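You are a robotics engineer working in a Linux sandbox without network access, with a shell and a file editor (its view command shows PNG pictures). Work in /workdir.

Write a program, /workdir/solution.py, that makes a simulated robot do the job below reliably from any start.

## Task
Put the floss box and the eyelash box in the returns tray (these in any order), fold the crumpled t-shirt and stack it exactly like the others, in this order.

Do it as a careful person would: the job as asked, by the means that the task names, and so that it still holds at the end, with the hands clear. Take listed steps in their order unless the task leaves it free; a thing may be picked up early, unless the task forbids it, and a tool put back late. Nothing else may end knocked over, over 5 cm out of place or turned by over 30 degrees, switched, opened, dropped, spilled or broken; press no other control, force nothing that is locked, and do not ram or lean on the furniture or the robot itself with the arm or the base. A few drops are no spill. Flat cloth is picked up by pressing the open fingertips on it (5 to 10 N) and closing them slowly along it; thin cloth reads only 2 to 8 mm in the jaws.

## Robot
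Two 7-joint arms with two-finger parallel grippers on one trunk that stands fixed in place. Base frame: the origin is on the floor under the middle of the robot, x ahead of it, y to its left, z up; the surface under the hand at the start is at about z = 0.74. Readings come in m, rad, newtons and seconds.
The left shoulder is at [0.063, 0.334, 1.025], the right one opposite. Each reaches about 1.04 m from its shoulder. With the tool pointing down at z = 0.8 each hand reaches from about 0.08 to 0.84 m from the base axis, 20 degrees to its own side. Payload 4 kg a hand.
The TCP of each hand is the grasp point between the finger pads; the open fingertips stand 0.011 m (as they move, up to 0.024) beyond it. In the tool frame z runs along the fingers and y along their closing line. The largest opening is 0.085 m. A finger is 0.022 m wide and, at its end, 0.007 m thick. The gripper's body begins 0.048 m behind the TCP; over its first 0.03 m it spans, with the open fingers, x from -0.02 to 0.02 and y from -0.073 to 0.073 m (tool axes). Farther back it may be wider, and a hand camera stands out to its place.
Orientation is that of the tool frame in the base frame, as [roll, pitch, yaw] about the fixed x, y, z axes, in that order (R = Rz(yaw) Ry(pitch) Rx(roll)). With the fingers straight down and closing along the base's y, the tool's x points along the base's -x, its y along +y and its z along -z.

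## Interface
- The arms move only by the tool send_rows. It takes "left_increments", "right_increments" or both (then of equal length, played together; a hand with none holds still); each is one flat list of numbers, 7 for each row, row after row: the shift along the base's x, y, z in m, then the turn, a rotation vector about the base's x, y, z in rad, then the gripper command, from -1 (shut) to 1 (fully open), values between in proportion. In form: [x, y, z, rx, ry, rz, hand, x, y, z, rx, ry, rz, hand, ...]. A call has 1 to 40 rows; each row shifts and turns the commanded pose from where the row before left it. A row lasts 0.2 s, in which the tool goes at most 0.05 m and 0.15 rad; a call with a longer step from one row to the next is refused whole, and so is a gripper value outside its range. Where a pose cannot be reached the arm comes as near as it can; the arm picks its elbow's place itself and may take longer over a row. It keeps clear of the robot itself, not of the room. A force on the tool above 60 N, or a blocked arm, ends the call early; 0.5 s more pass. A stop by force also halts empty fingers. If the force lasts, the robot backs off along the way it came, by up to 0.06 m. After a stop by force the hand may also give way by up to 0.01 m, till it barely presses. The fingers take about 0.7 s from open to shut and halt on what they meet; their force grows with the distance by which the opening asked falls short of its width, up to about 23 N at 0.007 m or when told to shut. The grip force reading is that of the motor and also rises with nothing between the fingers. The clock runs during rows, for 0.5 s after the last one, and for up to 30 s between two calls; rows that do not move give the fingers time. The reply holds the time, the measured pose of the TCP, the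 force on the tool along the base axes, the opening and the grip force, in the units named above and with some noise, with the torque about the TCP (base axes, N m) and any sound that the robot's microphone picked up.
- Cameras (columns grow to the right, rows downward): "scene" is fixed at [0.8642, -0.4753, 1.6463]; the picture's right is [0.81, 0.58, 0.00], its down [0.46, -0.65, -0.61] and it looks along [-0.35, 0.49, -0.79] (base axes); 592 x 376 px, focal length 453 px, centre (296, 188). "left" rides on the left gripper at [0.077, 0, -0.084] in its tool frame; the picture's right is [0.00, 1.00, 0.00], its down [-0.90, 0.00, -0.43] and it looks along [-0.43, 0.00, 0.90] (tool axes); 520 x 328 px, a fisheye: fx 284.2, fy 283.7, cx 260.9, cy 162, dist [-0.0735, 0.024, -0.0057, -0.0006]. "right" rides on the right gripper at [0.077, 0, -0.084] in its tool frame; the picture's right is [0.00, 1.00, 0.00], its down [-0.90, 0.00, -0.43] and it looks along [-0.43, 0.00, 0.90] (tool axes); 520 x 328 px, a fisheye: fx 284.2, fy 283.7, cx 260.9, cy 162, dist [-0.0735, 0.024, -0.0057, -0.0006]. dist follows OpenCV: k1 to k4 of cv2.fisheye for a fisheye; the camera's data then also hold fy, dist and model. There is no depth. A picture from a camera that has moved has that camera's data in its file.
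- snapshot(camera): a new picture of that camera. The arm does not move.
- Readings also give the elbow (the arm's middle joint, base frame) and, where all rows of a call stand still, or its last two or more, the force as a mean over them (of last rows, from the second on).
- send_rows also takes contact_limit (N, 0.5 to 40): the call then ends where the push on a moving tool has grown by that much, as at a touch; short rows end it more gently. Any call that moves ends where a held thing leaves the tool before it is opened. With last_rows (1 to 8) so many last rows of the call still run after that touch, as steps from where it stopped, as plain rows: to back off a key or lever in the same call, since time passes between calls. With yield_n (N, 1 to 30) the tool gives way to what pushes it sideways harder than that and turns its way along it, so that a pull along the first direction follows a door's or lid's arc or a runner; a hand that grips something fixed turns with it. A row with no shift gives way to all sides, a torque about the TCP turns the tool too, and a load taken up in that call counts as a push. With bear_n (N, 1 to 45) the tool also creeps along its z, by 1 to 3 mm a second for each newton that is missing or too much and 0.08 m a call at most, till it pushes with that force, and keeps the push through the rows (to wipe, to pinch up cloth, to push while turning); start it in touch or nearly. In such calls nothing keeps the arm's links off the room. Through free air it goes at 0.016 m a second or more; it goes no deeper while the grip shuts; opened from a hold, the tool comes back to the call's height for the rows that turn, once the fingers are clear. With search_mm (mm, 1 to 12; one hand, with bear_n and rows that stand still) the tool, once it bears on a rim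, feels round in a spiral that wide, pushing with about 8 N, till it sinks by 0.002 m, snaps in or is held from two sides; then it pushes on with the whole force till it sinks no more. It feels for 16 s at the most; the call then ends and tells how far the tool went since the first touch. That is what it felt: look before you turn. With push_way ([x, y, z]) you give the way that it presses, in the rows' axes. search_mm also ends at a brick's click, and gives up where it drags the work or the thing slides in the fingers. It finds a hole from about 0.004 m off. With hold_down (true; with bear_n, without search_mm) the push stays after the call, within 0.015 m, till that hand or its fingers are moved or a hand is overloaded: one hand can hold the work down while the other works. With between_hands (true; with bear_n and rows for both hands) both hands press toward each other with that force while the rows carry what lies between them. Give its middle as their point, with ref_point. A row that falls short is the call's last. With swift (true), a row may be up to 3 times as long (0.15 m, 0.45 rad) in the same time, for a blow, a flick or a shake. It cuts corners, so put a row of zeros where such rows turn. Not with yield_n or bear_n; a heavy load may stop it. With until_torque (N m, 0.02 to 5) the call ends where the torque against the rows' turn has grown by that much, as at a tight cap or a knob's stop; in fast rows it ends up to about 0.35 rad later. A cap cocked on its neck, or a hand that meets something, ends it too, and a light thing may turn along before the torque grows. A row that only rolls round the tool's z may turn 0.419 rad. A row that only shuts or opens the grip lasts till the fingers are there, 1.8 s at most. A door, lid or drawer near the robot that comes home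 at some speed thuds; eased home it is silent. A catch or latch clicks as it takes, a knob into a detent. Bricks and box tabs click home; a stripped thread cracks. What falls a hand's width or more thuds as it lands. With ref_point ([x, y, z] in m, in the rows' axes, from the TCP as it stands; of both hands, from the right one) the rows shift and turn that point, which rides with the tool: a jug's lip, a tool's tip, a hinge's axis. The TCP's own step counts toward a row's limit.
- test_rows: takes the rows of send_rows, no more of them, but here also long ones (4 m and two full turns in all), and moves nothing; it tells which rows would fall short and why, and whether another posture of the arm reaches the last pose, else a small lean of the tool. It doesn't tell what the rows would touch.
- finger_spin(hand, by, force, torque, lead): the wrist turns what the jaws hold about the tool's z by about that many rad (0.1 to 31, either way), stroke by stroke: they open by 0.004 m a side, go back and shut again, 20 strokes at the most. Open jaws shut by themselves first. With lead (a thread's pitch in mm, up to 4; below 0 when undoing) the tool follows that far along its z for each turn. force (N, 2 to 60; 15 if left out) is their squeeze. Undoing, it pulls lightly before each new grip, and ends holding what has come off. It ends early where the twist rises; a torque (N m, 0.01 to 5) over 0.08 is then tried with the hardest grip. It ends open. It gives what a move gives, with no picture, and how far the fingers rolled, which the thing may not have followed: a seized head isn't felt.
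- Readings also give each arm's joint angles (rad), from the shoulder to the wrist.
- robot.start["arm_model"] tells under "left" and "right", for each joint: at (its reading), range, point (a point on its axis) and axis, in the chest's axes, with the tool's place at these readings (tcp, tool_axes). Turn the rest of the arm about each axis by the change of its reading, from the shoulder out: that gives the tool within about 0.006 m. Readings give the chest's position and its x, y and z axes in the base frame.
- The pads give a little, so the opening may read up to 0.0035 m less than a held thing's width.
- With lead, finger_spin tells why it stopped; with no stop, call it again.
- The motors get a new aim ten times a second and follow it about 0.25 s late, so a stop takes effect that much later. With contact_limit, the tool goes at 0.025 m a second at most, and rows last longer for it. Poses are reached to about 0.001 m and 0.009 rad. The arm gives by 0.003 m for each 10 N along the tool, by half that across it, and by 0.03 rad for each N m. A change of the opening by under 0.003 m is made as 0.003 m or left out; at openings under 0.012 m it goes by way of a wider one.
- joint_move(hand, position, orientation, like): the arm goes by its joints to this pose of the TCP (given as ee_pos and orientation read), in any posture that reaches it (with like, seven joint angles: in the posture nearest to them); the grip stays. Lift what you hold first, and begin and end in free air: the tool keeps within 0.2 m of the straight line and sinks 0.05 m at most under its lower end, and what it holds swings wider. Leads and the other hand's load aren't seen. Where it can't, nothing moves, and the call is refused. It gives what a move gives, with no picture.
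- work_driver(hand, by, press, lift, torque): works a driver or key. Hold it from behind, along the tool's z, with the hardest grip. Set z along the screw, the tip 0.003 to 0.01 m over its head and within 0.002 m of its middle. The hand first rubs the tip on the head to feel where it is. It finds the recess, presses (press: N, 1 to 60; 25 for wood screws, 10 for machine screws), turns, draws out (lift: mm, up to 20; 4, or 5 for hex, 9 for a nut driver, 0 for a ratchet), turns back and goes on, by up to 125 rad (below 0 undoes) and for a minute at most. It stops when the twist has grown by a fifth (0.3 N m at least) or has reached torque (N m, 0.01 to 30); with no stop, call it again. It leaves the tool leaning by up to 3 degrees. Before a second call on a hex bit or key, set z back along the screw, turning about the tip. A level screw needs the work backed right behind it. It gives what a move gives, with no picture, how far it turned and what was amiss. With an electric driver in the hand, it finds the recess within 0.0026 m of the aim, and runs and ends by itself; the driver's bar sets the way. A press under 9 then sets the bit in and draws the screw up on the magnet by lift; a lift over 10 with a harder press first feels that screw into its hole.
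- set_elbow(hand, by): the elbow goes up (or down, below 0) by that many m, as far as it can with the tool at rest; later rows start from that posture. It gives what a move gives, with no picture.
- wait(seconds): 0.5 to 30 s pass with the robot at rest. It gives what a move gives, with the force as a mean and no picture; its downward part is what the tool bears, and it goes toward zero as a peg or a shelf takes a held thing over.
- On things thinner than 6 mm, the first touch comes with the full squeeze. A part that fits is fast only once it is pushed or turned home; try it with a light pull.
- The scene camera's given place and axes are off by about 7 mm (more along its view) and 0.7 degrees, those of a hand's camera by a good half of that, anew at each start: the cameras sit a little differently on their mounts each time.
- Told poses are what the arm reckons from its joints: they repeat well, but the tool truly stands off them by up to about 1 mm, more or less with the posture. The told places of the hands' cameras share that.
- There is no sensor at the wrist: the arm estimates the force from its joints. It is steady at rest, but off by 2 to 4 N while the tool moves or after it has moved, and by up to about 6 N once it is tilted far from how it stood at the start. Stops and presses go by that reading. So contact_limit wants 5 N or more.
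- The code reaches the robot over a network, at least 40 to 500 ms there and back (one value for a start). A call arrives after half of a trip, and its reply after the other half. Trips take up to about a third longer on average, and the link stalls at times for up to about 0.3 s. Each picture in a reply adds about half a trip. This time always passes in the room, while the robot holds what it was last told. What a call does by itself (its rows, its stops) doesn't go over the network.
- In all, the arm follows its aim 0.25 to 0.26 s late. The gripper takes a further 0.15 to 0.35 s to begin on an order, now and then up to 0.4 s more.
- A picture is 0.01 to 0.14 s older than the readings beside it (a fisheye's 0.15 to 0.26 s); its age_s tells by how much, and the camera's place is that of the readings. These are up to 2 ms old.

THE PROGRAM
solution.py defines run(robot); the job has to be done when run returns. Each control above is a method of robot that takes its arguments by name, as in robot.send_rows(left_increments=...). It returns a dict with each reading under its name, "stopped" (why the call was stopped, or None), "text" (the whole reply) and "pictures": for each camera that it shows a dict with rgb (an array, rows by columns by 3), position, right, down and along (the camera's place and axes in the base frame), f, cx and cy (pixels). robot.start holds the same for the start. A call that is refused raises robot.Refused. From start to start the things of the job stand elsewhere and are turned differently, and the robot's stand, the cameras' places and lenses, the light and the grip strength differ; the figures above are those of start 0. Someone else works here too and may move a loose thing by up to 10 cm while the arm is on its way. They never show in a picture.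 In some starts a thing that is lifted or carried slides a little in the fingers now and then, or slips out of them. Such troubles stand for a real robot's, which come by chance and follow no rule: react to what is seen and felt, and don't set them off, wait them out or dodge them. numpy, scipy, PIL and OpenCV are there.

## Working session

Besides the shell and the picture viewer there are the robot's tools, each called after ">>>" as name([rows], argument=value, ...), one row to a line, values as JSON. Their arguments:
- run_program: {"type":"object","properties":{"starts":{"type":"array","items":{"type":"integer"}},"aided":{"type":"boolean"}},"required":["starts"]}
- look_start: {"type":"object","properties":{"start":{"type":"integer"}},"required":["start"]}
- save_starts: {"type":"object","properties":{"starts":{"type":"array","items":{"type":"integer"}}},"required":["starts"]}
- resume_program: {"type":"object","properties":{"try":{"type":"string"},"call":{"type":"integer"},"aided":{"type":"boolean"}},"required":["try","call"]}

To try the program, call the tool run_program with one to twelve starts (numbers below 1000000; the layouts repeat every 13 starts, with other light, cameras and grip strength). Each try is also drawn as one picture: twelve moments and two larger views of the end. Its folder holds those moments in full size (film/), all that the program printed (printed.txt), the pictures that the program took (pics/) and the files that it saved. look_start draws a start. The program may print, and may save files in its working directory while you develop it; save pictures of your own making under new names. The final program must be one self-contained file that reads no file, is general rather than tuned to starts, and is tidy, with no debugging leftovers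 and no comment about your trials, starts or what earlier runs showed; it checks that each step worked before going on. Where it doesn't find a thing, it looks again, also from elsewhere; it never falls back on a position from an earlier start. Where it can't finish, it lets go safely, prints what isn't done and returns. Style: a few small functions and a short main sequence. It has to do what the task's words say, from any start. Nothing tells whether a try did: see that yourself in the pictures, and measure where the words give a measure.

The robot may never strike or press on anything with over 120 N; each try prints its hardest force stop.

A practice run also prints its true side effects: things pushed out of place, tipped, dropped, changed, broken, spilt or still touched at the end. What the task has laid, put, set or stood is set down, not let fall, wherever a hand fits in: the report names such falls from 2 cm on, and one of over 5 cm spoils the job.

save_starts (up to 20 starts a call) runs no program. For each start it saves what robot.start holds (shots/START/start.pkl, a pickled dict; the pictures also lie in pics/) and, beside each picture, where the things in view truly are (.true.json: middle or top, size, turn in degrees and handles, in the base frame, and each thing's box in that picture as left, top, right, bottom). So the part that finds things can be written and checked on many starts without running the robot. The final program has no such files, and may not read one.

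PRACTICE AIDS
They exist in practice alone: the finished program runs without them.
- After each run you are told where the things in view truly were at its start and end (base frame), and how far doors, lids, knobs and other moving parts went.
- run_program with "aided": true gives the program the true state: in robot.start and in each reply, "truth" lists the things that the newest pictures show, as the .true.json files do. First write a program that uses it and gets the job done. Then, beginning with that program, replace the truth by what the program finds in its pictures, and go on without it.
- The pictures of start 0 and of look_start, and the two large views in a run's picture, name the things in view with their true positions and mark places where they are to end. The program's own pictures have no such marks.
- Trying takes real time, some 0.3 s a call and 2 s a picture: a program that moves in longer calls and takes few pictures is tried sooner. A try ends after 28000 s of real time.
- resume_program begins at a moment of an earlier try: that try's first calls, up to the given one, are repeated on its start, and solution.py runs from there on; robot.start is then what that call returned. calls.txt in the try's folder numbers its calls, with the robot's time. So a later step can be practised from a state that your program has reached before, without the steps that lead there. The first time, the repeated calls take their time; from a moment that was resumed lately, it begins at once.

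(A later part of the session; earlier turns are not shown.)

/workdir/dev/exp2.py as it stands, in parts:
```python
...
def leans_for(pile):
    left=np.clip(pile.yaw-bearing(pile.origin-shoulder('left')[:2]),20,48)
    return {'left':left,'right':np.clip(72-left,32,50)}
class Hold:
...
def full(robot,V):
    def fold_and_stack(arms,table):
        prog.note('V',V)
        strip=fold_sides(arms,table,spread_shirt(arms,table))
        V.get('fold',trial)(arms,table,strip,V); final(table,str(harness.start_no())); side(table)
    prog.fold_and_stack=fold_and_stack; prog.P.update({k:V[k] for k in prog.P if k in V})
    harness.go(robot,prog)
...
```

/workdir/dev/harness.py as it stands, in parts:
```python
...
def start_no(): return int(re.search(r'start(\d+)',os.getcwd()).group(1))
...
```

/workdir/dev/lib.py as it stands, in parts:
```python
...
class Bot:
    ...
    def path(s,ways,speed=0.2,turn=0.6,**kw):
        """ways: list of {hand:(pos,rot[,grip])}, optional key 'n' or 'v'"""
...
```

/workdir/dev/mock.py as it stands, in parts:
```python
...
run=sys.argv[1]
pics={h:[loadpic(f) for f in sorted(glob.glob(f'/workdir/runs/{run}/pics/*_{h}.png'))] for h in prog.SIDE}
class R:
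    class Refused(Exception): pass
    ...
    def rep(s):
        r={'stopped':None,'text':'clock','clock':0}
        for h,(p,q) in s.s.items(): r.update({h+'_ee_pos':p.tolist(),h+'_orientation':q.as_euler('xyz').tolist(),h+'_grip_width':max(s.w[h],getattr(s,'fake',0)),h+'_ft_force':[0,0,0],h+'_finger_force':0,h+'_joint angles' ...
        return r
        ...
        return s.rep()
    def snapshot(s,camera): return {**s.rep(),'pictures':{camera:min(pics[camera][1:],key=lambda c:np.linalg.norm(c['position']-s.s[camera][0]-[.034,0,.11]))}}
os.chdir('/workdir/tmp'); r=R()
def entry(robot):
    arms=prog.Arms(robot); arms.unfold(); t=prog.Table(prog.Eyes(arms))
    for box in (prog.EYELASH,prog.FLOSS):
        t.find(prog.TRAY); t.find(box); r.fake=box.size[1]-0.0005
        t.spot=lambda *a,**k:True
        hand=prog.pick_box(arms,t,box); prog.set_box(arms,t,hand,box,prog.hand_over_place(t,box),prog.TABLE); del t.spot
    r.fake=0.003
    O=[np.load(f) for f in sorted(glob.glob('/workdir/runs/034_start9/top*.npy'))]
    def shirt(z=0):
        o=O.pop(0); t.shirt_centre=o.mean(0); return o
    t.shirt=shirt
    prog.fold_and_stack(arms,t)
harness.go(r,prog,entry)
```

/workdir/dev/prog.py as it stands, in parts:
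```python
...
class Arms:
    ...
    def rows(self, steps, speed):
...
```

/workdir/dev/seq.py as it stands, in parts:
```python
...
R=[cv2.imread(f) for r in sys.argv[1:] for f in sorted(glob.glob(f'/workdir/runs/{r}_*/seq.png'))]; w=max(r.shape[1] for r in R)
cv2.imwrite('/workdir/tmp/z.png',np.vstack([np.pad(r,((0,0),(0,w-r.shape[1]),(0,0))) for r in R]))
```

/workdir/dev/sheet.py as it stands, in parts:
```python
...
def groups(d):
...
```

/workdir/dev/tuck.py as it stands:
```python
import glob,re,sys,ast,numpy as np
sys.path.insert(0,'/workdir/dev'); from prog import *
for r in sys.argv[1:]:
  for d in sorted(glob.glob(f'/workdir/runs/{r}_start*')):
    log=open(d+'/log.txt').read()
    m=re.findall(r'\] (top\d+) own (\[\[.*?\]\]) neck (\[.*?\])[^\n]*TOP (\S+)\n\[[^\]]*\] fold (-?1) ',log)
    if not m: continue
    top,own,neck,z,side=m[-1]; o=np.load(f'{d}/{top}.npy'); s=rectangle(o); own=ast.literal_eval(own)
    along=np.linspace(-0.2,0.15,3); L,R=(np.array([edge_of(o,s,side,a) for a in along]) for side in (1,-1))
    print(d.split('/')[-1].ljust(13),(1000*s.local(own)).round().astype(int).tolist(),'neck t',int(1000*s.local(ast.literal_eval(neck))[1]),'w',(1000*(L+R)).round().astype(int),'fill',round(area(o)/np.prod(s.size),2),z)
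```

```bash
cd /workdir && sed -i "s/,20,48)/,20,55)/; s/np.clip(72-left,32,50)/np.clip(72-left,25,50)/" dev/exp2.py && python3 dev/exp2.py | cut -c1-110 && cat > solution.py <<'E'
import sys; sys.path.insert(0,'/workdir/dev')
import exp2,harness
k=harness.start_no()
N=['static','curl','deep','s2x30','s2x49','s3x49','s2x40e','s2x49lo']
V=dict(t=dict(left=0.045,right=0.04),short=0.014,o=0.06,tuck=(35,20)[k%2],taper=(0.018,0.026)[k//2%2],names=N[k%8:]+N[:k%8])
def run(robot):
    exp2.full(robot,V)
E
python3 - <<'E'
s=open('/workdir/dev/mock.py').read()
s=s.replace("for h in prog.SIDE}\nclass R","for h in [*prog.SIDE,'scene']}\nclass R").replace("    def snapshot(s,camera): return","    def snapshot(s,camera):\n        if camera=='scene': return {**s.rep(),'pictures':{'scene':pics['scene'][0]},'truth':[{'name':'pink t-shirt','corners':np.random.rand(4,3).tolist(),'own_corners':np.random.rand(4,3).tolist(),'neck':[1,2,3],'top_z':1,'lies_open':1}]}\n        return")
s=s.replace("    prog.fold_and_stack(arms,t)\n","    if len(sys.argv)>2:\n        harness.start_no=lambda:9; import exp2; exec(open('/workdir/solution.py').read(),G:={}); harness.go=lambda *a:0; G['run'](robot)\n    prog.fold_and_stack(arms,t)\n")
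open('/workdir/dev/mock.py','w').write(s)
E
python3 dev/mock.py 034_start9 exp; tail -32 tmp/log.txt | cut -c1-200
```

```text
0 {'left': np.float64(20.0), 'right': np.float64(50.0)} 0.096
1 {'left': np.float64(25.145510742270197), 'right': np.float64(46.8544892577298)} 0.056
2 {'left': np.float64(46.234871905792886), 'right': np.float64(25.765128094207114)} 0.12
3 {'left': np.float64(20.0), 'right': np.float64(50.0)} 0.072
4 {'left': np.float64(53.942577858570765), 'right': np.float64(25.0)} 0.014
5 {'left': np.float64(45.47211515483984), 'right': np.float64(26.52788484516016)} 0.102
6 {'left': np.float64(32.17016877157834), 'right': np.float64(39.82983122842166)} 0.12
7 {'left': np.float64(42.351369165749944), 'right': np.float64(29.648630834250056)} 0.114
8 {'left': np.float64(20.0), 'right': np.float64(50.0)} 0.052
9 {'left': np.float64(55.0), 'right': np.float64(25.0)} 0.07
10 {'left': np.float64(53.57873319348091), 'right': np.float64(25.0)} 0.06
11 {'left': np.float64(38.33627499570841), 'right': np.float64(33.66372500429159)} 0.072
12 {'left': np.float64(20.0), 'right': np.float64(50.0)} 0.026
[68 0s] collar [ 0.0029  0.4359 -0.0303] [0.    0.043 0.197 0.327 0.43  0.435 0.437 0.43  0.427 0.423 0.422 0.421
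 0.422 0.425 0.429 0.434 0.429 0.42  0.416 0.411 0.406]
[72 0s] hold {'left': (0.003, [0, 0, 0], 0), 'right': (0.003, [0, 0, 0], 0)}
[73 0s] hold {'left': (0.003, [0, 0, 0], 0), 'right': (0.003, [0, 0, 0], 0)}
[77 0s] fold 1 [0.498 0.136] -2.7 0.163
[77 0s] strip [0.714 0.131] -0.3 [0.446 0.17 ] [0.162 0.166 0.166 0.164 0.164 0.164] 0.92
[81 0s] pile [ 0.844 -0.266] 35.5 [0.224 0.182] 0.798 [0.1   0.108]
[81 0s] leans {'left': 55.0, 'right': 25.0}
[84 0s] hold {'left': (0.003, [0, 0, 0], 0), 'right': (0.003, [0, 0, 0], 0)}
[85 0s] hold {'left': (0.003, [0, 0, 0], 0), 'right': (0.003, [0, 0, 0], 0)}
[91 0s] LAY first static 58 neck [1396, 1793] 2199 fold [[-243, 578], [-94, 1140]] sh [[746, 967], [323, 1108]] own [[-313, 842], [191, 755], [281, 402], [-111, 414]] top 1 w [0.003, 0.003]
[91 0s] took 0
[96 0s] LAY try curl 20 neck [1396, 1793] 2199 fold [[-251, 837], [-78, 1226]] sh [[38, 674], [690, 955]] own [[412, 1079], [569, 595], [-125, 875], [-46, 695]] top 1 w [0.003, 0.003]
[96 0s] took 0
[101 0s] LAY try deep 20 neck [1396, 1793] 2199 fold [[-277, 737], [-219, 1111]] sh [[4, 961], [391, 990]] own [[75, 1403], [-155, 895], [-14, 1059], [-246, 996]] top 1 w [0.003, 0.003]
[101 0s] took 0
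[106 0s] LAY try s2x30 20 neck [1396, 1793] 2199 fold [[172, 253], [50, 769]] sh [[485, 964], [580, 1031]] own [[-244, 921], [-486, 723], [152, 358], [37, 1493]] top 1 w [0.003, 0.003]
[106 0s] took 0
[111 0s] LAY try s2x49 20 neck [1396, 1793] 2199 fold [[91, 456], [-441, 756]] sh [[110, 305], [290, 372]] own [[200, 1137], [-233, 1039], [385, 683], [515, 954]] top 1 w [0.003, 0.003]
[111 0s] took 0
[116 0s] LAY try s3x49 20 neck [1396, 1793] 2199 fold [[-333, 681], [51, 732]] sh [[204, 669], [237, 1072]] own [[-354, 716], [83, 849], [114, 1006], [-252, 644]] top 1 w [0.003, 0.003]
[116 0s] took 0
[121 0s] LAY try s2x40e 20 neck [1396, 1793] 2199 fold [[219, 516], [270, 1019]] sh [[413, 467], [324, 576]] own [[470, 917], [201, 188], [100, 623], [-220, 1177]] top 1 w [0.003, 0.003]
[121 0s] took 0
[126 0s] LAY try s2x49lo 20 neck [1396, 1793] 2199 fold [[-345, 837], [-108, 1027]] sh [[243, 1031], [-96, 1154]] own [[-244, 602], [-26, 402], [701, 793], [-248, 688]] top 1 w [0.003, 0.003]
[126 0s] took 0
[131 0s] LAY try static 20 neck [1396, 1793] 2199 fold [[-187, 1073], [584, 1100]] sh [[666, 818], [633, 1088]] own [[538, 902], [300, 865], [449, 440], [-250, 1137]] top 1 w [0.003, 0.003]
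[131 0s] took 0
[136 0s] LAY last static 58 neck [1396, 1793] 2199 fold [[-37, 976], [215, 1213]] sh [[606, 1106], [516, 1140]] own [[-71, 577], [297, 902], [159, 1001], [-29, 919]] top 1 w [0.003, 0.003]
[136 0s] took 0
[140 0s] result 9 [-0.106 -0.083] [0.101 0.086]
[143 0s] end real 11 {'name': 'pink t-shirt', 'corners': [[0.26885286224402916, 0.5216166043530195, 0.11624558587234246], [0.34440604676947895, 0.8589406332618151, 0.3990657172473485], [0.729413144424
```

>>> run_program(starts=[429,430,431,433,437,438,439,440,441,446,451,454], aided=true)

```text
start 429: the program ran to its end; ended at 311 s after 166 calls; force stops 0; side effects: none; picture: runs/045_start429/film.png
truly, at the start (base frame, m): floss box middle [0.592, 0.32, 0.752], turned 15.0 degrees; returns top [0.767, 0.358, 0.744], turned -89.0 degrees; eyelash box middle [0.583, -0.277, 0.75], turned -165.0 degrees; pink t-shirt middle [0.746, 0.118, 0.752], its own corners (two of the hem, then the upper outer ends) [[0.893, 0.18, 0.762], [0.693, 0.121, 0.771], [0.688, -0.119, 0.741], [0.626, 0.206, 0.753]], the middle of its top edge [0.801, 0.107, 0.742], 42% lying open; returns tray middle [0.767, 0.358, 0.76], turned -89.0 degrees; folded pink t-shirt middle [0.824, -0.273, 0.792], turned -111.0 degrees; folded pink t-shirt middle [0.821, -0.273, 0.771], turned -110.0 degrees; folded pink t-shirt middle [0.825, -0.278, 0.75], turned -112.0 degrees
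truly, at the end (base frame, m): floss box middle [0.805, 0.361, 0.756], turned 91.0 degrees; returns top [0.767, 0.358, 0.744], turned -89.0 degrees; eyelash box middle [0.727, 0.363, 0.754], turned -180.0 degrees; pink t-shirt middle [0.81, -0.269, 0.817], its own corners (two of the hem, then the upper outer ends) [[0.912, -0.257, 0.806], [0.875, -0.303, 0.806], [0.849, -0.307, 0.812], [0.86, -0.302, 0.813]], the middle of its top edge [0.924, -0.305, 0.804], 29% lying open; folded pink t-shirt middle [0.824, -0.273, 0.792], turned -111.0 degrees; folded pink t-shirt middle [0.821, -0.273, 0.771], turned -110.0 degrees; folded pink t-shirt middle [0.825, -0.278, 0.75], turned -112.0 degrees; returns tray middle [0.767, 0.358, 0.76], turned -89.0 degrees

start 430: the program ran to its end; ended at 337 s after 180 calls; force stops 0; side effects: none; picture: runs/045_start430/film.png
truly, at the start (base frame, m): floss box middle [0.56, 0.291, 0.752], turned -7.0 degrees; returns top [0.754, 0.329, 0.744], turned -75.0 degrees; eyelash box middle [0.607, -0.238, 0.75], turned 172.0 degrees; pink t-shirt middle [0.715, 0.03, 0.752], its own corners (two of the hem, then the upper outer ends) [[0.812, 0.156, 0.763], [0.667, 0.007, 0.771], [0.78, -0.206, 0.741], [0.568, 0.048, 0.753]], the middle of its top edge [0.769, 0.047, 0.742], 42% lying open; returns tray middle [0.754, 0.329, 0.76], turned -75.0 degrees; folded pink t-shirt middle [0.821, -0.352, 0.792], turned -107.0 degrees; folded pink t-shirt middle [0.819, -0.355, 0.771], turned -106.0 degrees
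truly, at the end (base frame, m): floss box middle [0.792, 0.339, 0.756], turned 105.0 degrees; returns top [0.754, 0.329, 0.744], turned -75.0 degrees; eyelash box middle [0.715, 0.317, 0.754], turned -165.0 degrees; pink t-shirt middle [0.811, -0.346, 0.818], its own corners (two of the hem, then the upper outer ends) [[0.901, -0.34, 0.81], [0.866, -0.388, 0.809], [0.86, -0.374, 0.811], [0.844, -0.362, 0.818]], the middle of its top edge [0.927, -0.373, 0.804], 29% lying open; folded pink t-shirt middle [0.821, -0.352, 0.792], turned -107.0 degrees; folded pink t-shirt middle [0.819, -0.355, 0.771], turned -106.0 degrees; folded pink t-shirt middle [0.823, -0.36, 0.75], turned -108.0 degrees; returns tray middle [0.754, 0.329, 0.76], turned -75.0 degrees

start 431: the program ran to its end; ended at 336 s after 180 calls; force stops 0; side effects: none; picture: runs/045_start431/film.png
truly, at the start (base frame, m): floss box middle [0.573, 0.348, 0.752], turned 25.0 degrees; returns top [0.758, 0.358, 0.744], turned -56.0 degrees; eyelash box middle [0.572, -0.317, 0.75], turned -167.0 degrees; pink t-shirt middle [0.672, 0.094, 0.752], its own corners (two of the hem, then the upper outer ends) [[0.812, 0.171, 0.763], [0.619, 0.092, 0.771], [0.637, -0.148, 0.741], [0.544, 0.169, 0.753]], the middle of its top edge [0.728, 0.088, 0.742], 42% lying open; folded pink t-shirt middle [0.849, -0.242, 0.792], turned -80.0 degrees; folded pink t-shirt middle [0.849, -0.237, 0.771], turned -79.0 degrees; folded pink t-shirt middle [0.857, -0.242, 0.75], turned -81.0 degrees
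truly, at the end (base frame, m): floss box middle [0.793, 0.381, 0.756], turned 124.0 degrees; returns top [0.758, 0.358, 0.744], turned -56.0 degrees; eyelash box middle [0.727, 0.337, 0.754], turned -146.0 degrees; pink t-shirt middle [0.847, -0.239, 0.815], its own corners (two of the hem, then the upper outer ends) [[0.925, -0.17, 0.821], [0.943, -0.255, 0.809], [0.899, -0.231, 0.812], [0.915, -0.216, 0.808]], the middle of its top edge [0.949, -0.211, 0.807], 29% lying open; folded pink t-shirt middle [0.849, -0.242, 0.792], turned -80.0 degrees; folded pink t-shirt middle [0.849, -0.237, 0.771], turned -79.0 degrees; folded pink t-shirt middle [0.857, -0.242, 0.75], turned -81.0 degrees; returns tray middle [0.758, 0.358, 0.76], turned -56.0 degrees

start 433: the program ran to its end; ended at 326 s after 182 calls; force stops 0; side effects: none; picture: runs/045_start433/film.png
truly, at the start (base frame, m): floss box middle [0.588, 0.247, 0.752], turned -18.0 degrees; returns top [0.753, 0.304, 0.744], turned -64.0 degrees; eyelash box middle [0.616, -0.31, 0.75], turned 159.0 degrees; pink t-shirt middle [0.743, 0.032, 0.752], its own corners (two of the hem, then the upper outer ends) [[0.894, 0.083, 0.762], [0.69, 0.04, 0.771], [0.666, -0.2, 0.741], [0.63, 0.129, 0.753]], the middle of its top edge [0.797, 0.017, 0.742], 42% lying open; returns tray middle [0.753, 0.304, 0.76], turned -64.0 degrees
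truly, at the end (base frame, m): floss box middle [0.79, 0.322, 0.756], turned 116.0 degrees; returns top [0.753, 0.304, 0.744], turned -64.0 degrees; eyelash box middle [0.719, 0.287, 0.754], turned -154.0 degrees; pink t-shirt middle [0.832, -0.408, 0.819], its own corners (two of the hem, then the upper outer ends) [[0.886, -0.344, 0.805], [0.85, -0.448, 0.804], [0.905, -0.462, 0.803], [0.878, -0.371, 0.806]], the middle of its top edge [0.918, -0.37, 0.804], 28% lying open; folded pink t-shirt middle [0.856, -0.404, 0.792], turned -79.0 degrees; folded pink t-shirt middle [0.856, -0.399, 0.771], turned -78.0 degrees; folded pink t-shirt middle [0.864, -0.403, 0.75], turned -81.0 degrees; returns tray middle [0.753, 0.304, 0.76], turned -64.0 degrees

start 437: the program ran to its end; ended at 380 s after 180 calls; force stops 0; side effects: none; picture: runs/045_start437/film.png
truly, at the start (base frame, m): floss box middle [0.552, 0.221, 0.752], turned -20.0 degrees; returns top [0.719, 0.387, 0.744], turned -89.0 degrees; eyelash box middle [0.6, -0.345, 0.75], turned -172.0 degrees; pink t-shirt middle [0.77, 0.035, 0.752], its own corners (two of the hem, then the upper outer ends) [[0.924, 0.075, 0.763], [0.717, 0.046, 0.771], [0.677, -0.191, 0.741], [0.664, 0.14, 0.753]], the middle of its top edge [0.822, 0.016, 0.742], 42% lying open; returns tray middle [0.719, 0.387, 0.76], turned -89.0 degrees; folded pink t-shirt middle [0.865, -0.284, 0.792], turned -112.0 degrees
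truly, at the end (base frame, m): floss box middle [0.76, 0.388, 0.756], turned 90.0 degrees; returns top [0.719, 0.387, 0.744], turned -89.0 degrees; eyelash box middle [0.678, 0.384, 0.754], turned 180.0 degrees; pink t-shirt middle [0.854, -0.289, 0.813], its own corners (two of the hem, then the upper outer ends) [[0.936, -0.253, 0.815], [0.91, -0.341, 0.809], [0.922, -0.322, 0.807], [0.933, -0.287, 0.807]], the middle of its top edge [0.959, -0.339, 0.778], 33% lying open; folded pink t-shirt middle [0.841, -0.289, 0.792], turned -111.0 degrees; folded pink t-shirt middle [0.836, -0.279, 0.771], turned -111.0 degrees; folded pink t-shirt middle [0.84, -0.285, 0.75], turned -114.0 degrees; returns tray middle [0.719, 0.387, 0.76], turned -89.0 degrees

start 438: the program ran to its end; ended at 405 s after 179 calls; force stops 0; side effects: none; picture: runs/045_start438/film.png
truly, at the start (base frame, m): floss box middle [0.563, 0.392, 0.752], turned 8.0 degrees; returns top [0.753, 0.48, 0.744], turned -81.0 degrees; eyelash box middle [0.567, -0.233, 0.75], turned 164.0 degrees; pink t-shirt middle [0.652, 0.161, 0.752], its own corners (two of the hem, then the upper outer ends) [[0.773, 0.264, 0.763], [0.6, 0.148, 0.771], [0.666, -0.083, 0.741], [0.511, 0.209, 0.753]], the middle of its top edge [0.708, 0.166, 0.742], 41% lying open; returns tray middle [0.753, 0.48, 0.76], turned -81.0 degrees
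truly, at the end (base frame, m): floss box middle [0.793, 0.484, 0.756], turned 99.0 degrees; returns top [0.753, 0.48, 0.744], turned -81.0 degrees; eyelash box middle [0.712, 0.473, 0.754], turned -172.0 degrees; pink t-shirt middle [0.84, -0.263, 0.815], its own corners (two of the hem, then the upper outer ends) [[0.889, -0.163, 0.808], [0.916, -0.242, 0.813], [0.891, -0.25, 0.809], [0.883, -0.221, 0.808]], the middle of its top edge [0.925, -0.193, 0.804], 31% lying open; folded pink t-shirt middle [0.845, -0.267, 0.792], turned -56.0 degrees; folded pink t-shirt middle [0.843, -0.272, 0.771], turned -55.0 degrees; folded pink t-shirt middle [0.852, -0.274, 0.75], turned -57.0 degrees; returns tray middle [0.753, 0.48, 0.76], turned -81.0 degrees
Trying again: the eyelash box is not in the fingers

start 439: the program ran to its end; ended at 319 s after 180 calls; force stops 0; side effects: none; picture: runs/045_start439/film.png
truly, at the start (base frame, m): floss box middle [0.578, 0.235, 0.752], turned -15.0 degrees; returns top [0.739, 0.258, 0.744], turned -108.0 degrees; eyelash box middle [0.573, -0.362, 0.75], turned 164.0 degrees; pink t-shirt middle [0.743, -0.013, 0.752], its own corners (two of the hem, then the upper outer ends) [[0.876, 0.074, 0.763], [0.69, -0.019, 0.771], [0.726, -0.257, 0.741], [0.61, 0.053, 0.753]], the middle of its top edge [0.799, -0.015, 0.742], 42% lying open; returns tray middle [0.739, 0.258, 0.76], turned -108.0 degrees; folded pink t-shirt middle [0.76, -0.456, 0.792], turned -85.0 degrees; folded pink t-shirt middle [0.761, -0.452, 0.771], turned -84.0 degrees
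truly, at the end (base frame, m): floss box middle [0.78, 0.246, 0.756], turned 72.0 degrees; returns top [0.739, 0.258, 0.744], turned -108.0 degrees; eyelash box middle [0.704, 0.27, 0.754], turned -18.0 degrees; pink t-shirt middle [0.747, -0.452, 0.817], its own corners (two of the hem, then the upper outer ends) [[0.808, -0.408, 0.807], [0.837, -0.477, 0.807], [0.791, -0.451, 0.808], [0.797, -0.424, 0.81]], the middle of its top edge [0.861, -0.462, 0.804], 29% lying open; folded pink t-shirt middle [0.761, -0.456, 0.792], turned -85.0 degrees; folded pink t-shirt middle [0.761, -0.452, 0.771], turned -84.0 degrees; folded pink t-shirt middle [0.768, -0.459, 0.75], turned -87.0 degrees; returns tray middle [0.739, 0.258, 0.76], turned -108.0 degrees

start 440: the program ran to its end; ended at 364 s after 190 calls; force stops 0; side effects: none; picture: runs/045_start440/film.png
truly, at the start (base frame, m): floss box middle [0.565, 0.236, 0.752], turned 15.0 degrees; returns top [0.745, 0.4, 0.744], turned -109.0 degrees; eyelash box middle [0.614, -0.287, 0.75], turned -179.0 degrees; pink t-shirt middle [0.701, 0.024, 0.752], its own corners (two of the hem, then the upper outer ends) [[0.836, 0.109, 0.762], [0.648, 0.019, 0.771], [0.68, -0.219, 0.741], [0.568, 0.092, 0.753]], the middle of its top edge [0.757, 0.022, 0.742], 42% lying open; returns tray middle [0.745, 0.4, 0.76], turned -109.0 degrees
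truly, at the end (base frame, m): floss box middle [0.782, 0.391, 0.756], turned 71.0 degrees; returns top [0.745, 0.4, 0.744], turned -109.0 degrees; eyelash box middle [0.708, 0.416, 0.754], turned -19.0 degrees; pink t-shirt middle [0.798, -0.37, 0.815], its own corners (two of the hem, then the upper outer ends) [[0.896, -0.332, 0.805], [0.885, -0.398, 0.807], [0.856, -0.383, 0.815], [0.866, -0.369, 0.808]], the middle of its top edge [0.906, -0.396, 0.804], 31% lying open; folded pink t-shirt middle [0.807, -0.368, 0.792], turned -95.0 degrees; folded pink t-shirt middle [0.806, -0.371, 0.771], turned -93.0 degrees; folded pink t-shirt middle [0.811, -0.379, 0.75], turned -96.0 degrees; returns tray middle [0.745, 0.4, 0.76], turned -109.0 degrees

start 441: the program ran to its end; ended at 351 s after 238 calls; force stops 0; side effects: none; picture: runs/045_start441/film.png
truly, at the start (base frame, m): floss box middle [0.604, 0.231, 0.752], turned -15.0 degrees; returns top [0.728, 0.4, 0.744], turned -92.0 degrees; eyelash box middle [0.571, -0.399, 0.75], turned 153.0 degrees; pink t-shirt middle [0.658, 0.046, 0.752], its own corners (two of the hem, then the upper outer ends) [[0.799, 0.119, 0.763], [0.604, 0.045, 0.771], [0.617, -0.196, 0.741], [0.532, 0.124, 0.753]], the middle of its top edge [0.713, 0.039, 0.742], 42% lying open; returns tray middle [0.728, 0.4, 0.76], turned -92.0 degrees
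truly, at the end (base frame, m): floss box middle [0.771, 0.399, 0.756], turned 88.0 degrees; returns top [0.728, 0.4, 0.744], turned -92.0 degrees; eyelash box middle [0.689, 0.4, 0.754], turned 177.0 degrees; pink t-shirt middle [0.824, -0.334, 0.818], its own corners (two of the hem, then the upper outer ends) [[0.935, -0.295, 0.794], [0.862, -0.423, 0.807], [0.857, -0.354, 0.807], [0.922, -0.323, 0.804]], the middle of its top edge [0.901, -0.409, 0.804], 30% lying open; folded pink t-shirt middle [0.829, -0.346, 0.792], turned -122.0 degrees; folded pink t-shirt middle [0.826, -0.341, 0.771], turned -121.0 degrees; folded pink t-shirt middle [0.828, -0.349, 0.75], turned -123.0 degrees; returns tray middle [0.728, 0.4, 0.76], turned -92.0 degrees

start 446: the program ran to its end; ended at 335 s after 182 calls; force stops 0; side effects: none; picture: runs/045_start446/film.png
truly, at the start (base frame, m): floss box middle [0.588, 0.247, 0.752], turned -18.0 degrees; returns top [0.753, 0.304, 0.744], turned -64.0 degrees; eyelash box middle [0.616, -0.31, 0.75], turned 159.0 degrees; pink t-shirt middle [0.743, 0.032, 0.752], its own corners (two of the hem, then the upper outer ends) [[0.894, 0.083, 0.762], [0.69, 0.04, 0.771], [0.666, -0.2, 0.741], [0.63, 0.129, 0.753]], the middle of its top edge [0.797, 0.017, 0.742], 42% lying open; returns tray middle [0.753, 0.304, 0.76], turned -64.0 degrees
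truly, at the end (base frame, m): floss box middle [0.789, 0.323, 0.756], turned 116.0 degrees; returns top [0.753, 0.304, 0.744], turned -64.0 degrees; eyelash box middle [0.716, 0.287, 0.754], turned -154.0 degrees; pink t-shirt middle [0.839, -0.407, 0.821], its own corners (two of the hem, then the upper outer ends) [[0.893, -0.365, 0.805], [0.904, -0.461, 0.807], [0.868, -0.392, 0.808], [0.878, -0.381, 0.811]], the middle of its top edge [0.939, -0.398, 0.805], 27% lying open; folded pink t-shirt middle [0.856, -0.404, 0.792], turned -79.0 degrees; folded pink t-shirt middle [0.856, -0.399, 0.771], turned -78.0 degrees; folded pink t-shirt middle [0.864, -0.403, 0.75], turned -81.0 degrees; returns tray middle [0.753, 0.304, 0.76], turned -64.0 degrees

start 451: the program ran to its end; ended at 381 s after 180 calls; force stops 0; side effects: none; picture: runs/045_start451/film.png
truly, at the start (base frame, m): floss box middle [0.563, 0.392, 0.752], turned 8.0 degrees; returns top [0.753, 0.48, 0.744], turned -81.0 degrees; eyelash box middle [0.567, -0.233, 0.75], turned 164.0 degrees; pink t-shirt middle [0.652, 0.161, 0.752], its own corners (two of the hem, then the upper outer ends) [[0.773, 0.264, 0.763], [0.6, 0.148, 0.771], [0.666, -0.083, 0.741], [0.511, 0.209, 0.753]], the middle of its top edge [0.708, 0.166, 0.742], 41% lying open; returns tray middle [0.753, 0.48, 0.76], turned -81.0 degrees
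truly, at the end (base frame, m): floss box middle [0.789, 0.484, 0.756], turned 98.0 degrees; returns top [0.753, 0.48, 0.744], turned -81.0 degrees; eyelash box middle [0.711, 0.472, 0.754], turned -171.0 degrees; pink t-shirt middle [0.838, -0.274, 0.819], its own corners (two of the hem, then the upper outer ends) [[0.882, -0.204, 0.806], [0.928, -0.291, 0.806], [0.897, -0.262, 0.815], [0.882, -0.246, 0.804]], the middle of its top edge [0.926, -0.205, 0.804], 30% lying open; folded pink t-shirt middle [0.845, -0.267, 0.792], turned -56.0 degrees; folded pink t-shirt middle [0.843, -0.272, 0.771], turned -55.0 degrees; folded pink t-shirt middle [0.852, -0.274, 0.75], turned -57.0 degrees; returns tray middle [0.753, 0.48, 0.76], turned -81.0 degrees

start 454: the program ran to its end; ended at 322 s after 180 calls; force stops 0; side effects: none; picture: runs/045_start454/film.png
truly, at the start (base frame, m): floss box middle [0.604, 0.231, 0.752], turned -15.0 degrees; returns top [0.728, 0.4, 0.744], turned -92.0 degrees; eyelash box middle [0.571, -0.399, 0.75], turned 153.0 degrees; pink t-shirt middle [0.658, 0.046, 0.752], its own corners (two of the hem, then the upper outer ends) [[0.799, 0.119, 0.763], [0.604, 0.045, 0.771], [0.617, -0.196, 0.741], [0.532, 0.124, 0.753]], the middle of its top edge [0.713, 0.039, 0.742], 42% lying open; returns tray middle [0.728, 0.4, 0.76], turned -92.0 degrees
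truly, at the end (base frame, m): floss box middle [0.765, 0.399, 0.756], turned 88.0 degrees; returns top [0.728, 0.4, 0.744], turned -92.0 degrees; eyelash box middle [0.682, 0.397, 0.754], turned 178.0 degrees; pink t-shirt middle [0.805, -0.367, 0.818], its own corners (two of the hem, then the upper outer ends) [[0.867, -0.374, 0.805], [0.822, -0.45, 0.8], [0.803, -0.453, 0.798], [0.862, -0.388, 0.805]], the middle of its top edge [0.924, -0.405, 0.804], 31% lying open; folded pink t-shirt middle [0.829, -0.346, 0.792], turned -122.0 degrees; folded pink t-shirt middle [0.826, -0.341, 0.771], turned -121.0 degrees; folded pink t-shirt middle [0.828, -0.349, 0.75], turned -123.0 degrees; returns tray middle [0.728, 0.4, 0.76], turned -92.0 degrees
```

```bash
cd /workdir && python3 dev/tuck.py 045; cat > dev/lays.py <<'E'
import glob,re,sys,ast,numpy as np,cv2
R={}; rows=[]
for d in sorted(glob.glob(f'/workdir/runs/{sys.argv[1]}_start*')):
    log=open(d+'/log.txt').read(); k=int(d.split('start')[-1])
    im=cv2.imread(d+'/lays.png')
    if im is not None: cv2.putText(im,f'{k} L{k%13}',(2,160),0,.5,(255,0,0),1); rows.append(im)
    for m in re.finditer(r'LAY (\w+) ?(\w*) ?(-?\d*) neck (\[.*?\]) (-?\d+) fold (\[\[.*?\]\]) sh (\[\[.*?\]\]) own (\[\[.*?\]\]) top (\S+) w (\[.*?\])(?:\n.*took (\S+))?',log):
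        tag,name,far,neck,z,fold,sh,own,top,w,took=m.groups(); neck,fold,sh,own=map(ast.literal_eval,(neck,fold,sh,own))
        R.setdefault(tag+' '+name,[]).append((k,far,neck,z,sh,own,top,took,fold))
for key,v in R.items():
    print(key)
    if key.startswith('try'):
        print('   neck s',[x[2][0] for x in v]); print('   neck t',[x[2][1] for x in v]); print('   hem s',[(x[5][0][0]+x[5][1][0])//2 for x in v]); print('   width',[x[4][1][1]-x[4][0][1] for x in v]); print('   took',[x[7] for x in v])
    else:
        for x in v: print('  ',*x)
w=max(r.shape[1] for r in rows); cv2.imwrite('/workdir/tmp/z.png',np.vstack([np.pad(r,((0,0),(0,w-r.shape[1]),(0,0))) for r in rows]))
E
python3 dev/lays.py 045; grep -E "short|Trying|missed" runs/045_*/log.txt | grep -v "\] V" | cut -c1-200
```

```text
045_start429  [[-217, 29], [-210, -23], [121, 38], [109, -41]] neck t -3 w [176 162 140] fill 0.86 0.774
045_start430  [[-220, 26], [-208, -26], [105, -13], [89, -24]] neck t 2 w [180 168 140] fill 0.83 0.776
045_start431  [[-223, 13], [-206, -30], [126, -33], [107, -35]] neck t 6 w [152 156 148] fill 0.91 0.77
045_start433  [[-216, 19], [-191, -61], [110, -8], [98, -8]] neck t -5 w [166 152 142] fill 0.86 0.774
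045_start437  [[-216, 29], [-215, -40], [110, -20], [115, -54]] neck t -10 w [184 174 158] fill 0.87 0.771
045_start438  [[-223, 21], [-211, -30], [124, -21], [105, -51]] neck t 9 w [170 166 150] fill 0.9 0.767
045_start439  [[-205, 25], [-221, -21], [102, 10], [95, 57]] neck t 0 w [168 166 154] fill 0.89 0.776
045_start440  [[-216, 28], [-213, -55], [115, 39], [117, -46]] neck t -13 w [184 176 156] fill 0.87 0.771
045_start441  [[-219, 14], [-208, -44], [109, -12], [120, -56]] neck t -7 w [169 170 167] fill 0.92 0.767
045_start446  [[-202, 59], [-211, -43], [113, 26], [100, 41]] neck t -9 w [160 166 148] fill 0.89 0.775
045_start451  [[-221, 18], [-211, -57], [103, -28], [108, -30]] neck t -8 w [170 160 142] fill 0.88 0.774
045_start454  [[-203, 3], [-193, -24], [123, 49], [114, -38]] neck t -1 w [172 172 152] fill 0.88 0.78
hang 
   429  [131, 8] 58 [[162, -67], [148, 79]] [[93, 48], [85, -23], [96, -9], [110, -41]] 1.052 None [[61, -78], [58, 76]]
   430  [108, 8] 57 [[133, -83], [118, 78]] [[74, 41], [64, -25], [83, 5], [85, -16]] 1.052 None [[49, -81], [44, 90]]
   431  [130, 24] 70 [[154, -70], [144, 107]] [[94, 67], [94, -25], [108, -4], [107, -16]] 1.051 None [[68, -77], [65, 94]]
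   433  [67, -3] 66 [[78, -83], [99, 106]] [[35, 53], [40, -41], [36, 11], [35, 20]] 1.051 None [[2, -74], [30, 97]]
   437  [97, -10] 36 [[130, -83], [123, 66]] [[54, 43], [73, -43], [57, -4], [86, -17]] 1.041 None [[44, -86], [39, 78]]
   438  [109, 12] 55 [[122, -92], [135, 98]] [[77, 61], [79, -35], [77, 16], [87, -23]] 1.055 None [[53, -75], [53, 95]]
   439  [92, -19] 67 [[122, -84], [146, 56]] [[65, 46], [65, -34], [59, 18], [100, 38]] 1.052 None [[33, -65], [45, 75]]
   440  [128, -11] 62 [[155, -86], [138, 92]] [[88, 48], [90, -31], [83, 21], [106, -16]] 1.049 None [[65, -78], [57, 80]]
   441  [80, -19] 77 [[119, -85], [98, 86]] [[39, 61], [63, -25], [41, 16], [68, -6]] 1.057 None [[8, -71], [22, 100]]
   446  [61, -15] 57 [[106, -68], [103, 68]] [[45, 43], [41, -45], [38, 24], [67, 39]] 1.056 None [[12, -81], [10, 82]]
   451  [113, -3] 58 [[132, -93], [134, 76]] [[84, 25], [82, -64], [88, -41], [90, -39]] 1.054 None [[73, -97], [46, 74]]
   454  [87, -5] 54 [[114, -90], [71, 83]] [[34, 10], [61, -55], [70, -10], [80, -37]] 1.058 None [[18, -78], [14, 74]]
first static
   429 84 [97, 3] 3 [[97, -74], [84, 100]] [[70, 45], [54, -25], [40, -9], [31, -39]] 0.848 4.3 [[-113, -80], [-115, 76]]
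   430 58 [102, 10] 3 [[91, -85], [97, 90]] [[72, 46], [46, -30], [22, 9], [11, -12]] 0.849 3.9 [[-102, -81], [-110, 79]]
   431 84 [88, 26] 7 [[83, -86], [72, 120]] [[93, 68], [77, -20], [52, -1], [40, -10]] 0.843 3.4 [[-109, -75], [-109, 71]]
   433 22 [70, -15] 13 [[59, -93], [55, 104]] [[27, 55], [36, -38], [3, 12], [0, 23]] 0.86 2.8 [[-113, -69], [-114, 65]]
   437 54 [98, -8] 14 [[108, -88], [82, 100]] [[56, 41], [54, -54], [22, -3], [59, -14]] 0.841 4.1 [[-108, -91], [-113, 70]]
   438 70 [108, 10] 0 [[95, -98], [90, 116]] [[72, 65], [69, -37], [26, 14], [58, -20]] 0.844 4.7 [[-103, -79], [-106, 72]]
   439 60 [94, -20] 9 [[91, -91], [86, 89]] [[45, 43], [61, -33], [12, 13], [20, 32]] 0.853 3.9 [[-103, -75], [-107, 78]]
   440 80 [97, -11] 6 [[80, -104], [84, 99]] [[73, 42], [71, -45], [33, 14], [55, -24]] 0.841 4.5 [[-103, -83], [-112, 79]]
   441 28 [63, -14] 10 [[74, -100], [63, 86]] [[36, 56], [31, -25], [-23, 8], [11, -1]] 0.857 3.1 [[-114, -75], [-104, 82]]
   446 18 [74, -3] 5 [[82, -81], [81, 82]] [[26, 36], [33, -49], [-5, 23], [24, 47]] 0.86 3.7 [[-102, -84], [-109, 72]]
   451 60 [104, 2] 3 [[91, -93], [95, 92]] [[66, 25], [54, -69], [26, -35], [33, -30]] 0.844 3.6 [[-109, -71], [-107, 72]]
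   454 28 [89, -7] 0 [[89, -80], [60, 80]] [[23, 10], [50, -65], [44, -14], [31, -35]] 0.86 2.9 [[-102, -82], [-96, 78]]
try s3x49
   neck s [95, 84, 84, 59, 104, 97, 81, 83, 93, 84, 97, 107]
   neck t [12, 4, 17, 2, -1, 14, -20, -18, -8, -12, 2, 1]
   hem s [42, 41, 64, 20, 53, 66, 45, 42, 64, 46, 45, 45]
   width [165, 194, 210, 238, 191, 213, 197, 176, 214, 206, 190, 187]
   took ['3.5', '2.5', '2.6', '2.5', '3.0', '2.9', '2.7', '2.6', '3.0', '2.9', '3.1', '2.8']
try s2x40e
   neck s [101, 103, 96, 62, 104, 100, 99, 99, 79, 63, 108, 87]
   neck t [8, 8, 18, 13, -7, 9, -22, -15, -6, -7, 6, -8]
   hem s [63, 67, 60, 26, 61, 73, 69, 70, 41, 28, 78, 46]
   width [179, 189, 219, 248, 208, 221, 207, 225, 221, 174, 207, 156]
   took ['2.2', '2.0', '2.2', '2.6', '2.7', '3.2', '2.0', '2.3', '2.3', '2.6', '2.3', '2.5']
try s2x49lo
   neck s [103, 98, 91, 72, 100, 109, 96, 101, 92, 78, 108, 98]
   neck t [8, 11, 23, 21, -10, 10, -21, -16, -9, -12, 4, -1]
   hem s [66, 54, 80, 34, 51, 83, 52, 77, 55, 29, 74, 55]
   width [188, 196, 213, 251, 212, 231, 191, 184, 225, 196, 209, 164]
   took ['2.3', '2.7', '2.2', '2.5', '3.2', '3.1', '2.3', '2.9', '3.3', '2.8', '2.3', '2.5']
try static
   neck s [71, 72, 61, 59, 79, 67, 64, 67, 49, 74, 79, 87]
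   neck t [9, 10, 24, 24, -14, 15, -28, -13, -19, -10, 5, -2]
   hem s [14, 23, 30, 11, 30, 33, 19, 26, 34, 21, 30, 28]
   width [176, 197, 210, 252, 209, 222, 184, 197, 231, 192, 199, 154]
   took ['2.8', '2.8', '3.2', '3.5', '3.1', '3.3', '2.8', '3.0', '3.0', '3.0', '3.2', '2.8']
try curl
   neck s [69, 73, 57, 63, 77, 65, 60, 65, 51, 69, 75, 81]
   neck t [8, 8, 25, -9, -18, 8, -19, -14, -14, -10, 5, -5]
   hem s [5, 24, 26, 33, 21, 28, 17, 22, 29, 17, 25, 22]
   width [180, 194, 208, 212, 205, 223, 195, 194, 201, 199, 205, 165]
   took ['3.6', '3.9', '3.5', '3.4', '3.5', '3.6', '3.2', '3.4', '3.2', '3.6', '4.3', '3.2']
try deep
   neck s [67, 74, 55, 64, 74, 67, 59, 70, 52, 71, 74, 78]
   neck t [6, 6, 24, -15, -24, 8, -17, -14, 1, -10, 7, -3]
   hem s [9, 24, 27, 35, 18, 26, 17, 22, 28, 18, 25, 15]
   width [181, 195, 204, 207, 210, 219, 187, 190, 203, 197, 205, 174]
   took ['3.7', '4.2', '3.8', '4.8', '3.7', '4.5', '4.3', '3.6', '3.7', '5.0', '4.4', '3.4']
try s2x30
   neck s [96, 100, 84, 71, 114, 100, 87, 92, 78, 75, 103, 92]
   neck t [4, 8, 23, -15, -15, 11, -19, -15, -3, -9, 2, 0]
   hem s [44, 56, 61, 38, 51, 66, 54, 51, 56, 21, 58, 31]
   width [186, 189, 164, 214, 219, 214, 196, 197, 208, 196, 196, 170]
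   took ['3.0', '2.3', '2.5', '2.7', '2.7', '2.6', '2.3', '2.4', '2.7', '2.4', '2.4', '3.0']
try s2x49
   neck s [98, 93, 88, 71, 95, 102, 87, 92, 86, 65, 103, 99]
   neck t [4, 7, 21, 4, -19, 15, -20, -16, -4, -12, 2, 3]
   hem s [48, 47, 76, 27, 51, 80, 59, 63, 64, 22, 59, 39]
   width [185, 190, 210, 223, 213, 231, 196, 176, 215, 200, 198, 171]
   took ['2.4', '2.5', '2.3', '2.4', '2.9', '2.9', '2.9', '2.7', '2.9', '2.6', '2.6', '2.7']
last static
   429 84 [105, 6] 3 [[100, -87], [78, 111]] [[76, 46], [58, -10], [36, -23], [44, -14]] 0.839 3.3 [[-109, -78], [-113, 73]]
   430 58 [108, 11] 3 [[93, -90], [91, 99]] [[73, 34], [54, -21], [44, -10], [25, -3]] 0.844 3.1 [[-100, -81], [-107, 77]]
   431 84 [104, 14] 11 [[86, -102], [73, 123]] [[85, 58], [90, -29], [51, 2], [70, 14]] 0.837 4.0 [[-103, -75], [-106, 72]]
   438 70 [108, 17] 0 [[88, -111], [84, 119]] [[94, 61], [71, -20], [48, -12], [57, 17]] 0.842 3.3 [[-100, -79], [-102, 70]]
   439 60 [100, -15] 6 [[96, -96], [81, 100]] [[53, 44], [75, -27], [31, 2], [40, 29]] 0.847 3.0 [[-99, -77], [-104, 74]]
   440 80 [101, -19] 6 [[75, -121], [80, 111]] [[86, 44], [81, -23], [50, -11], [59, 4]] 0.838 4.3 [[-106, -78], [-109, 76]]
   451 60 [102, 6] 3 [[90, -103], [81, 106]] [[66, 32], [55, -66], [46, -25], [42, -3]] 0.848 4.0 [[-100, -75], [-108, 71]]
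last s2x49
   433 22 [68, 21] 9 [[66, -104], [32, 131]] [[41, 53], [-14, -42], [37, -66], [28, 28]] 0.856 3.2 [[-102, -84], [-114, 64]]
   437 54 [114, -16] -10 [[104, -114], [86, 116]] [[59, 54], [68, -36], [72, -14], [70, 23]] 0.837 3.1 [[-108, -87], [-116, 61]]
   441 28 [95, -16] 3 [[91, -104], [57, 130]] [[63, 99], [69, -48], [28, 8], [67, 69]] 0.848 2.9 [[-111, -73], [-110, 76]]
   446 18 [83, -10] 4 [[90, -94], [73, 113]] [[44, 31], [35, -65], [14, 9], [26, 18]] 0.856 2.9 [[-100, -79], [-106, 71]]
   454 28 [112, 0] 0 [[58, -135], [123, 34]] [[47, -3], [49, -92], [34, -105], [50, -18]] 0.849 2.7 [[-101, -81], [-98, 73]]
```

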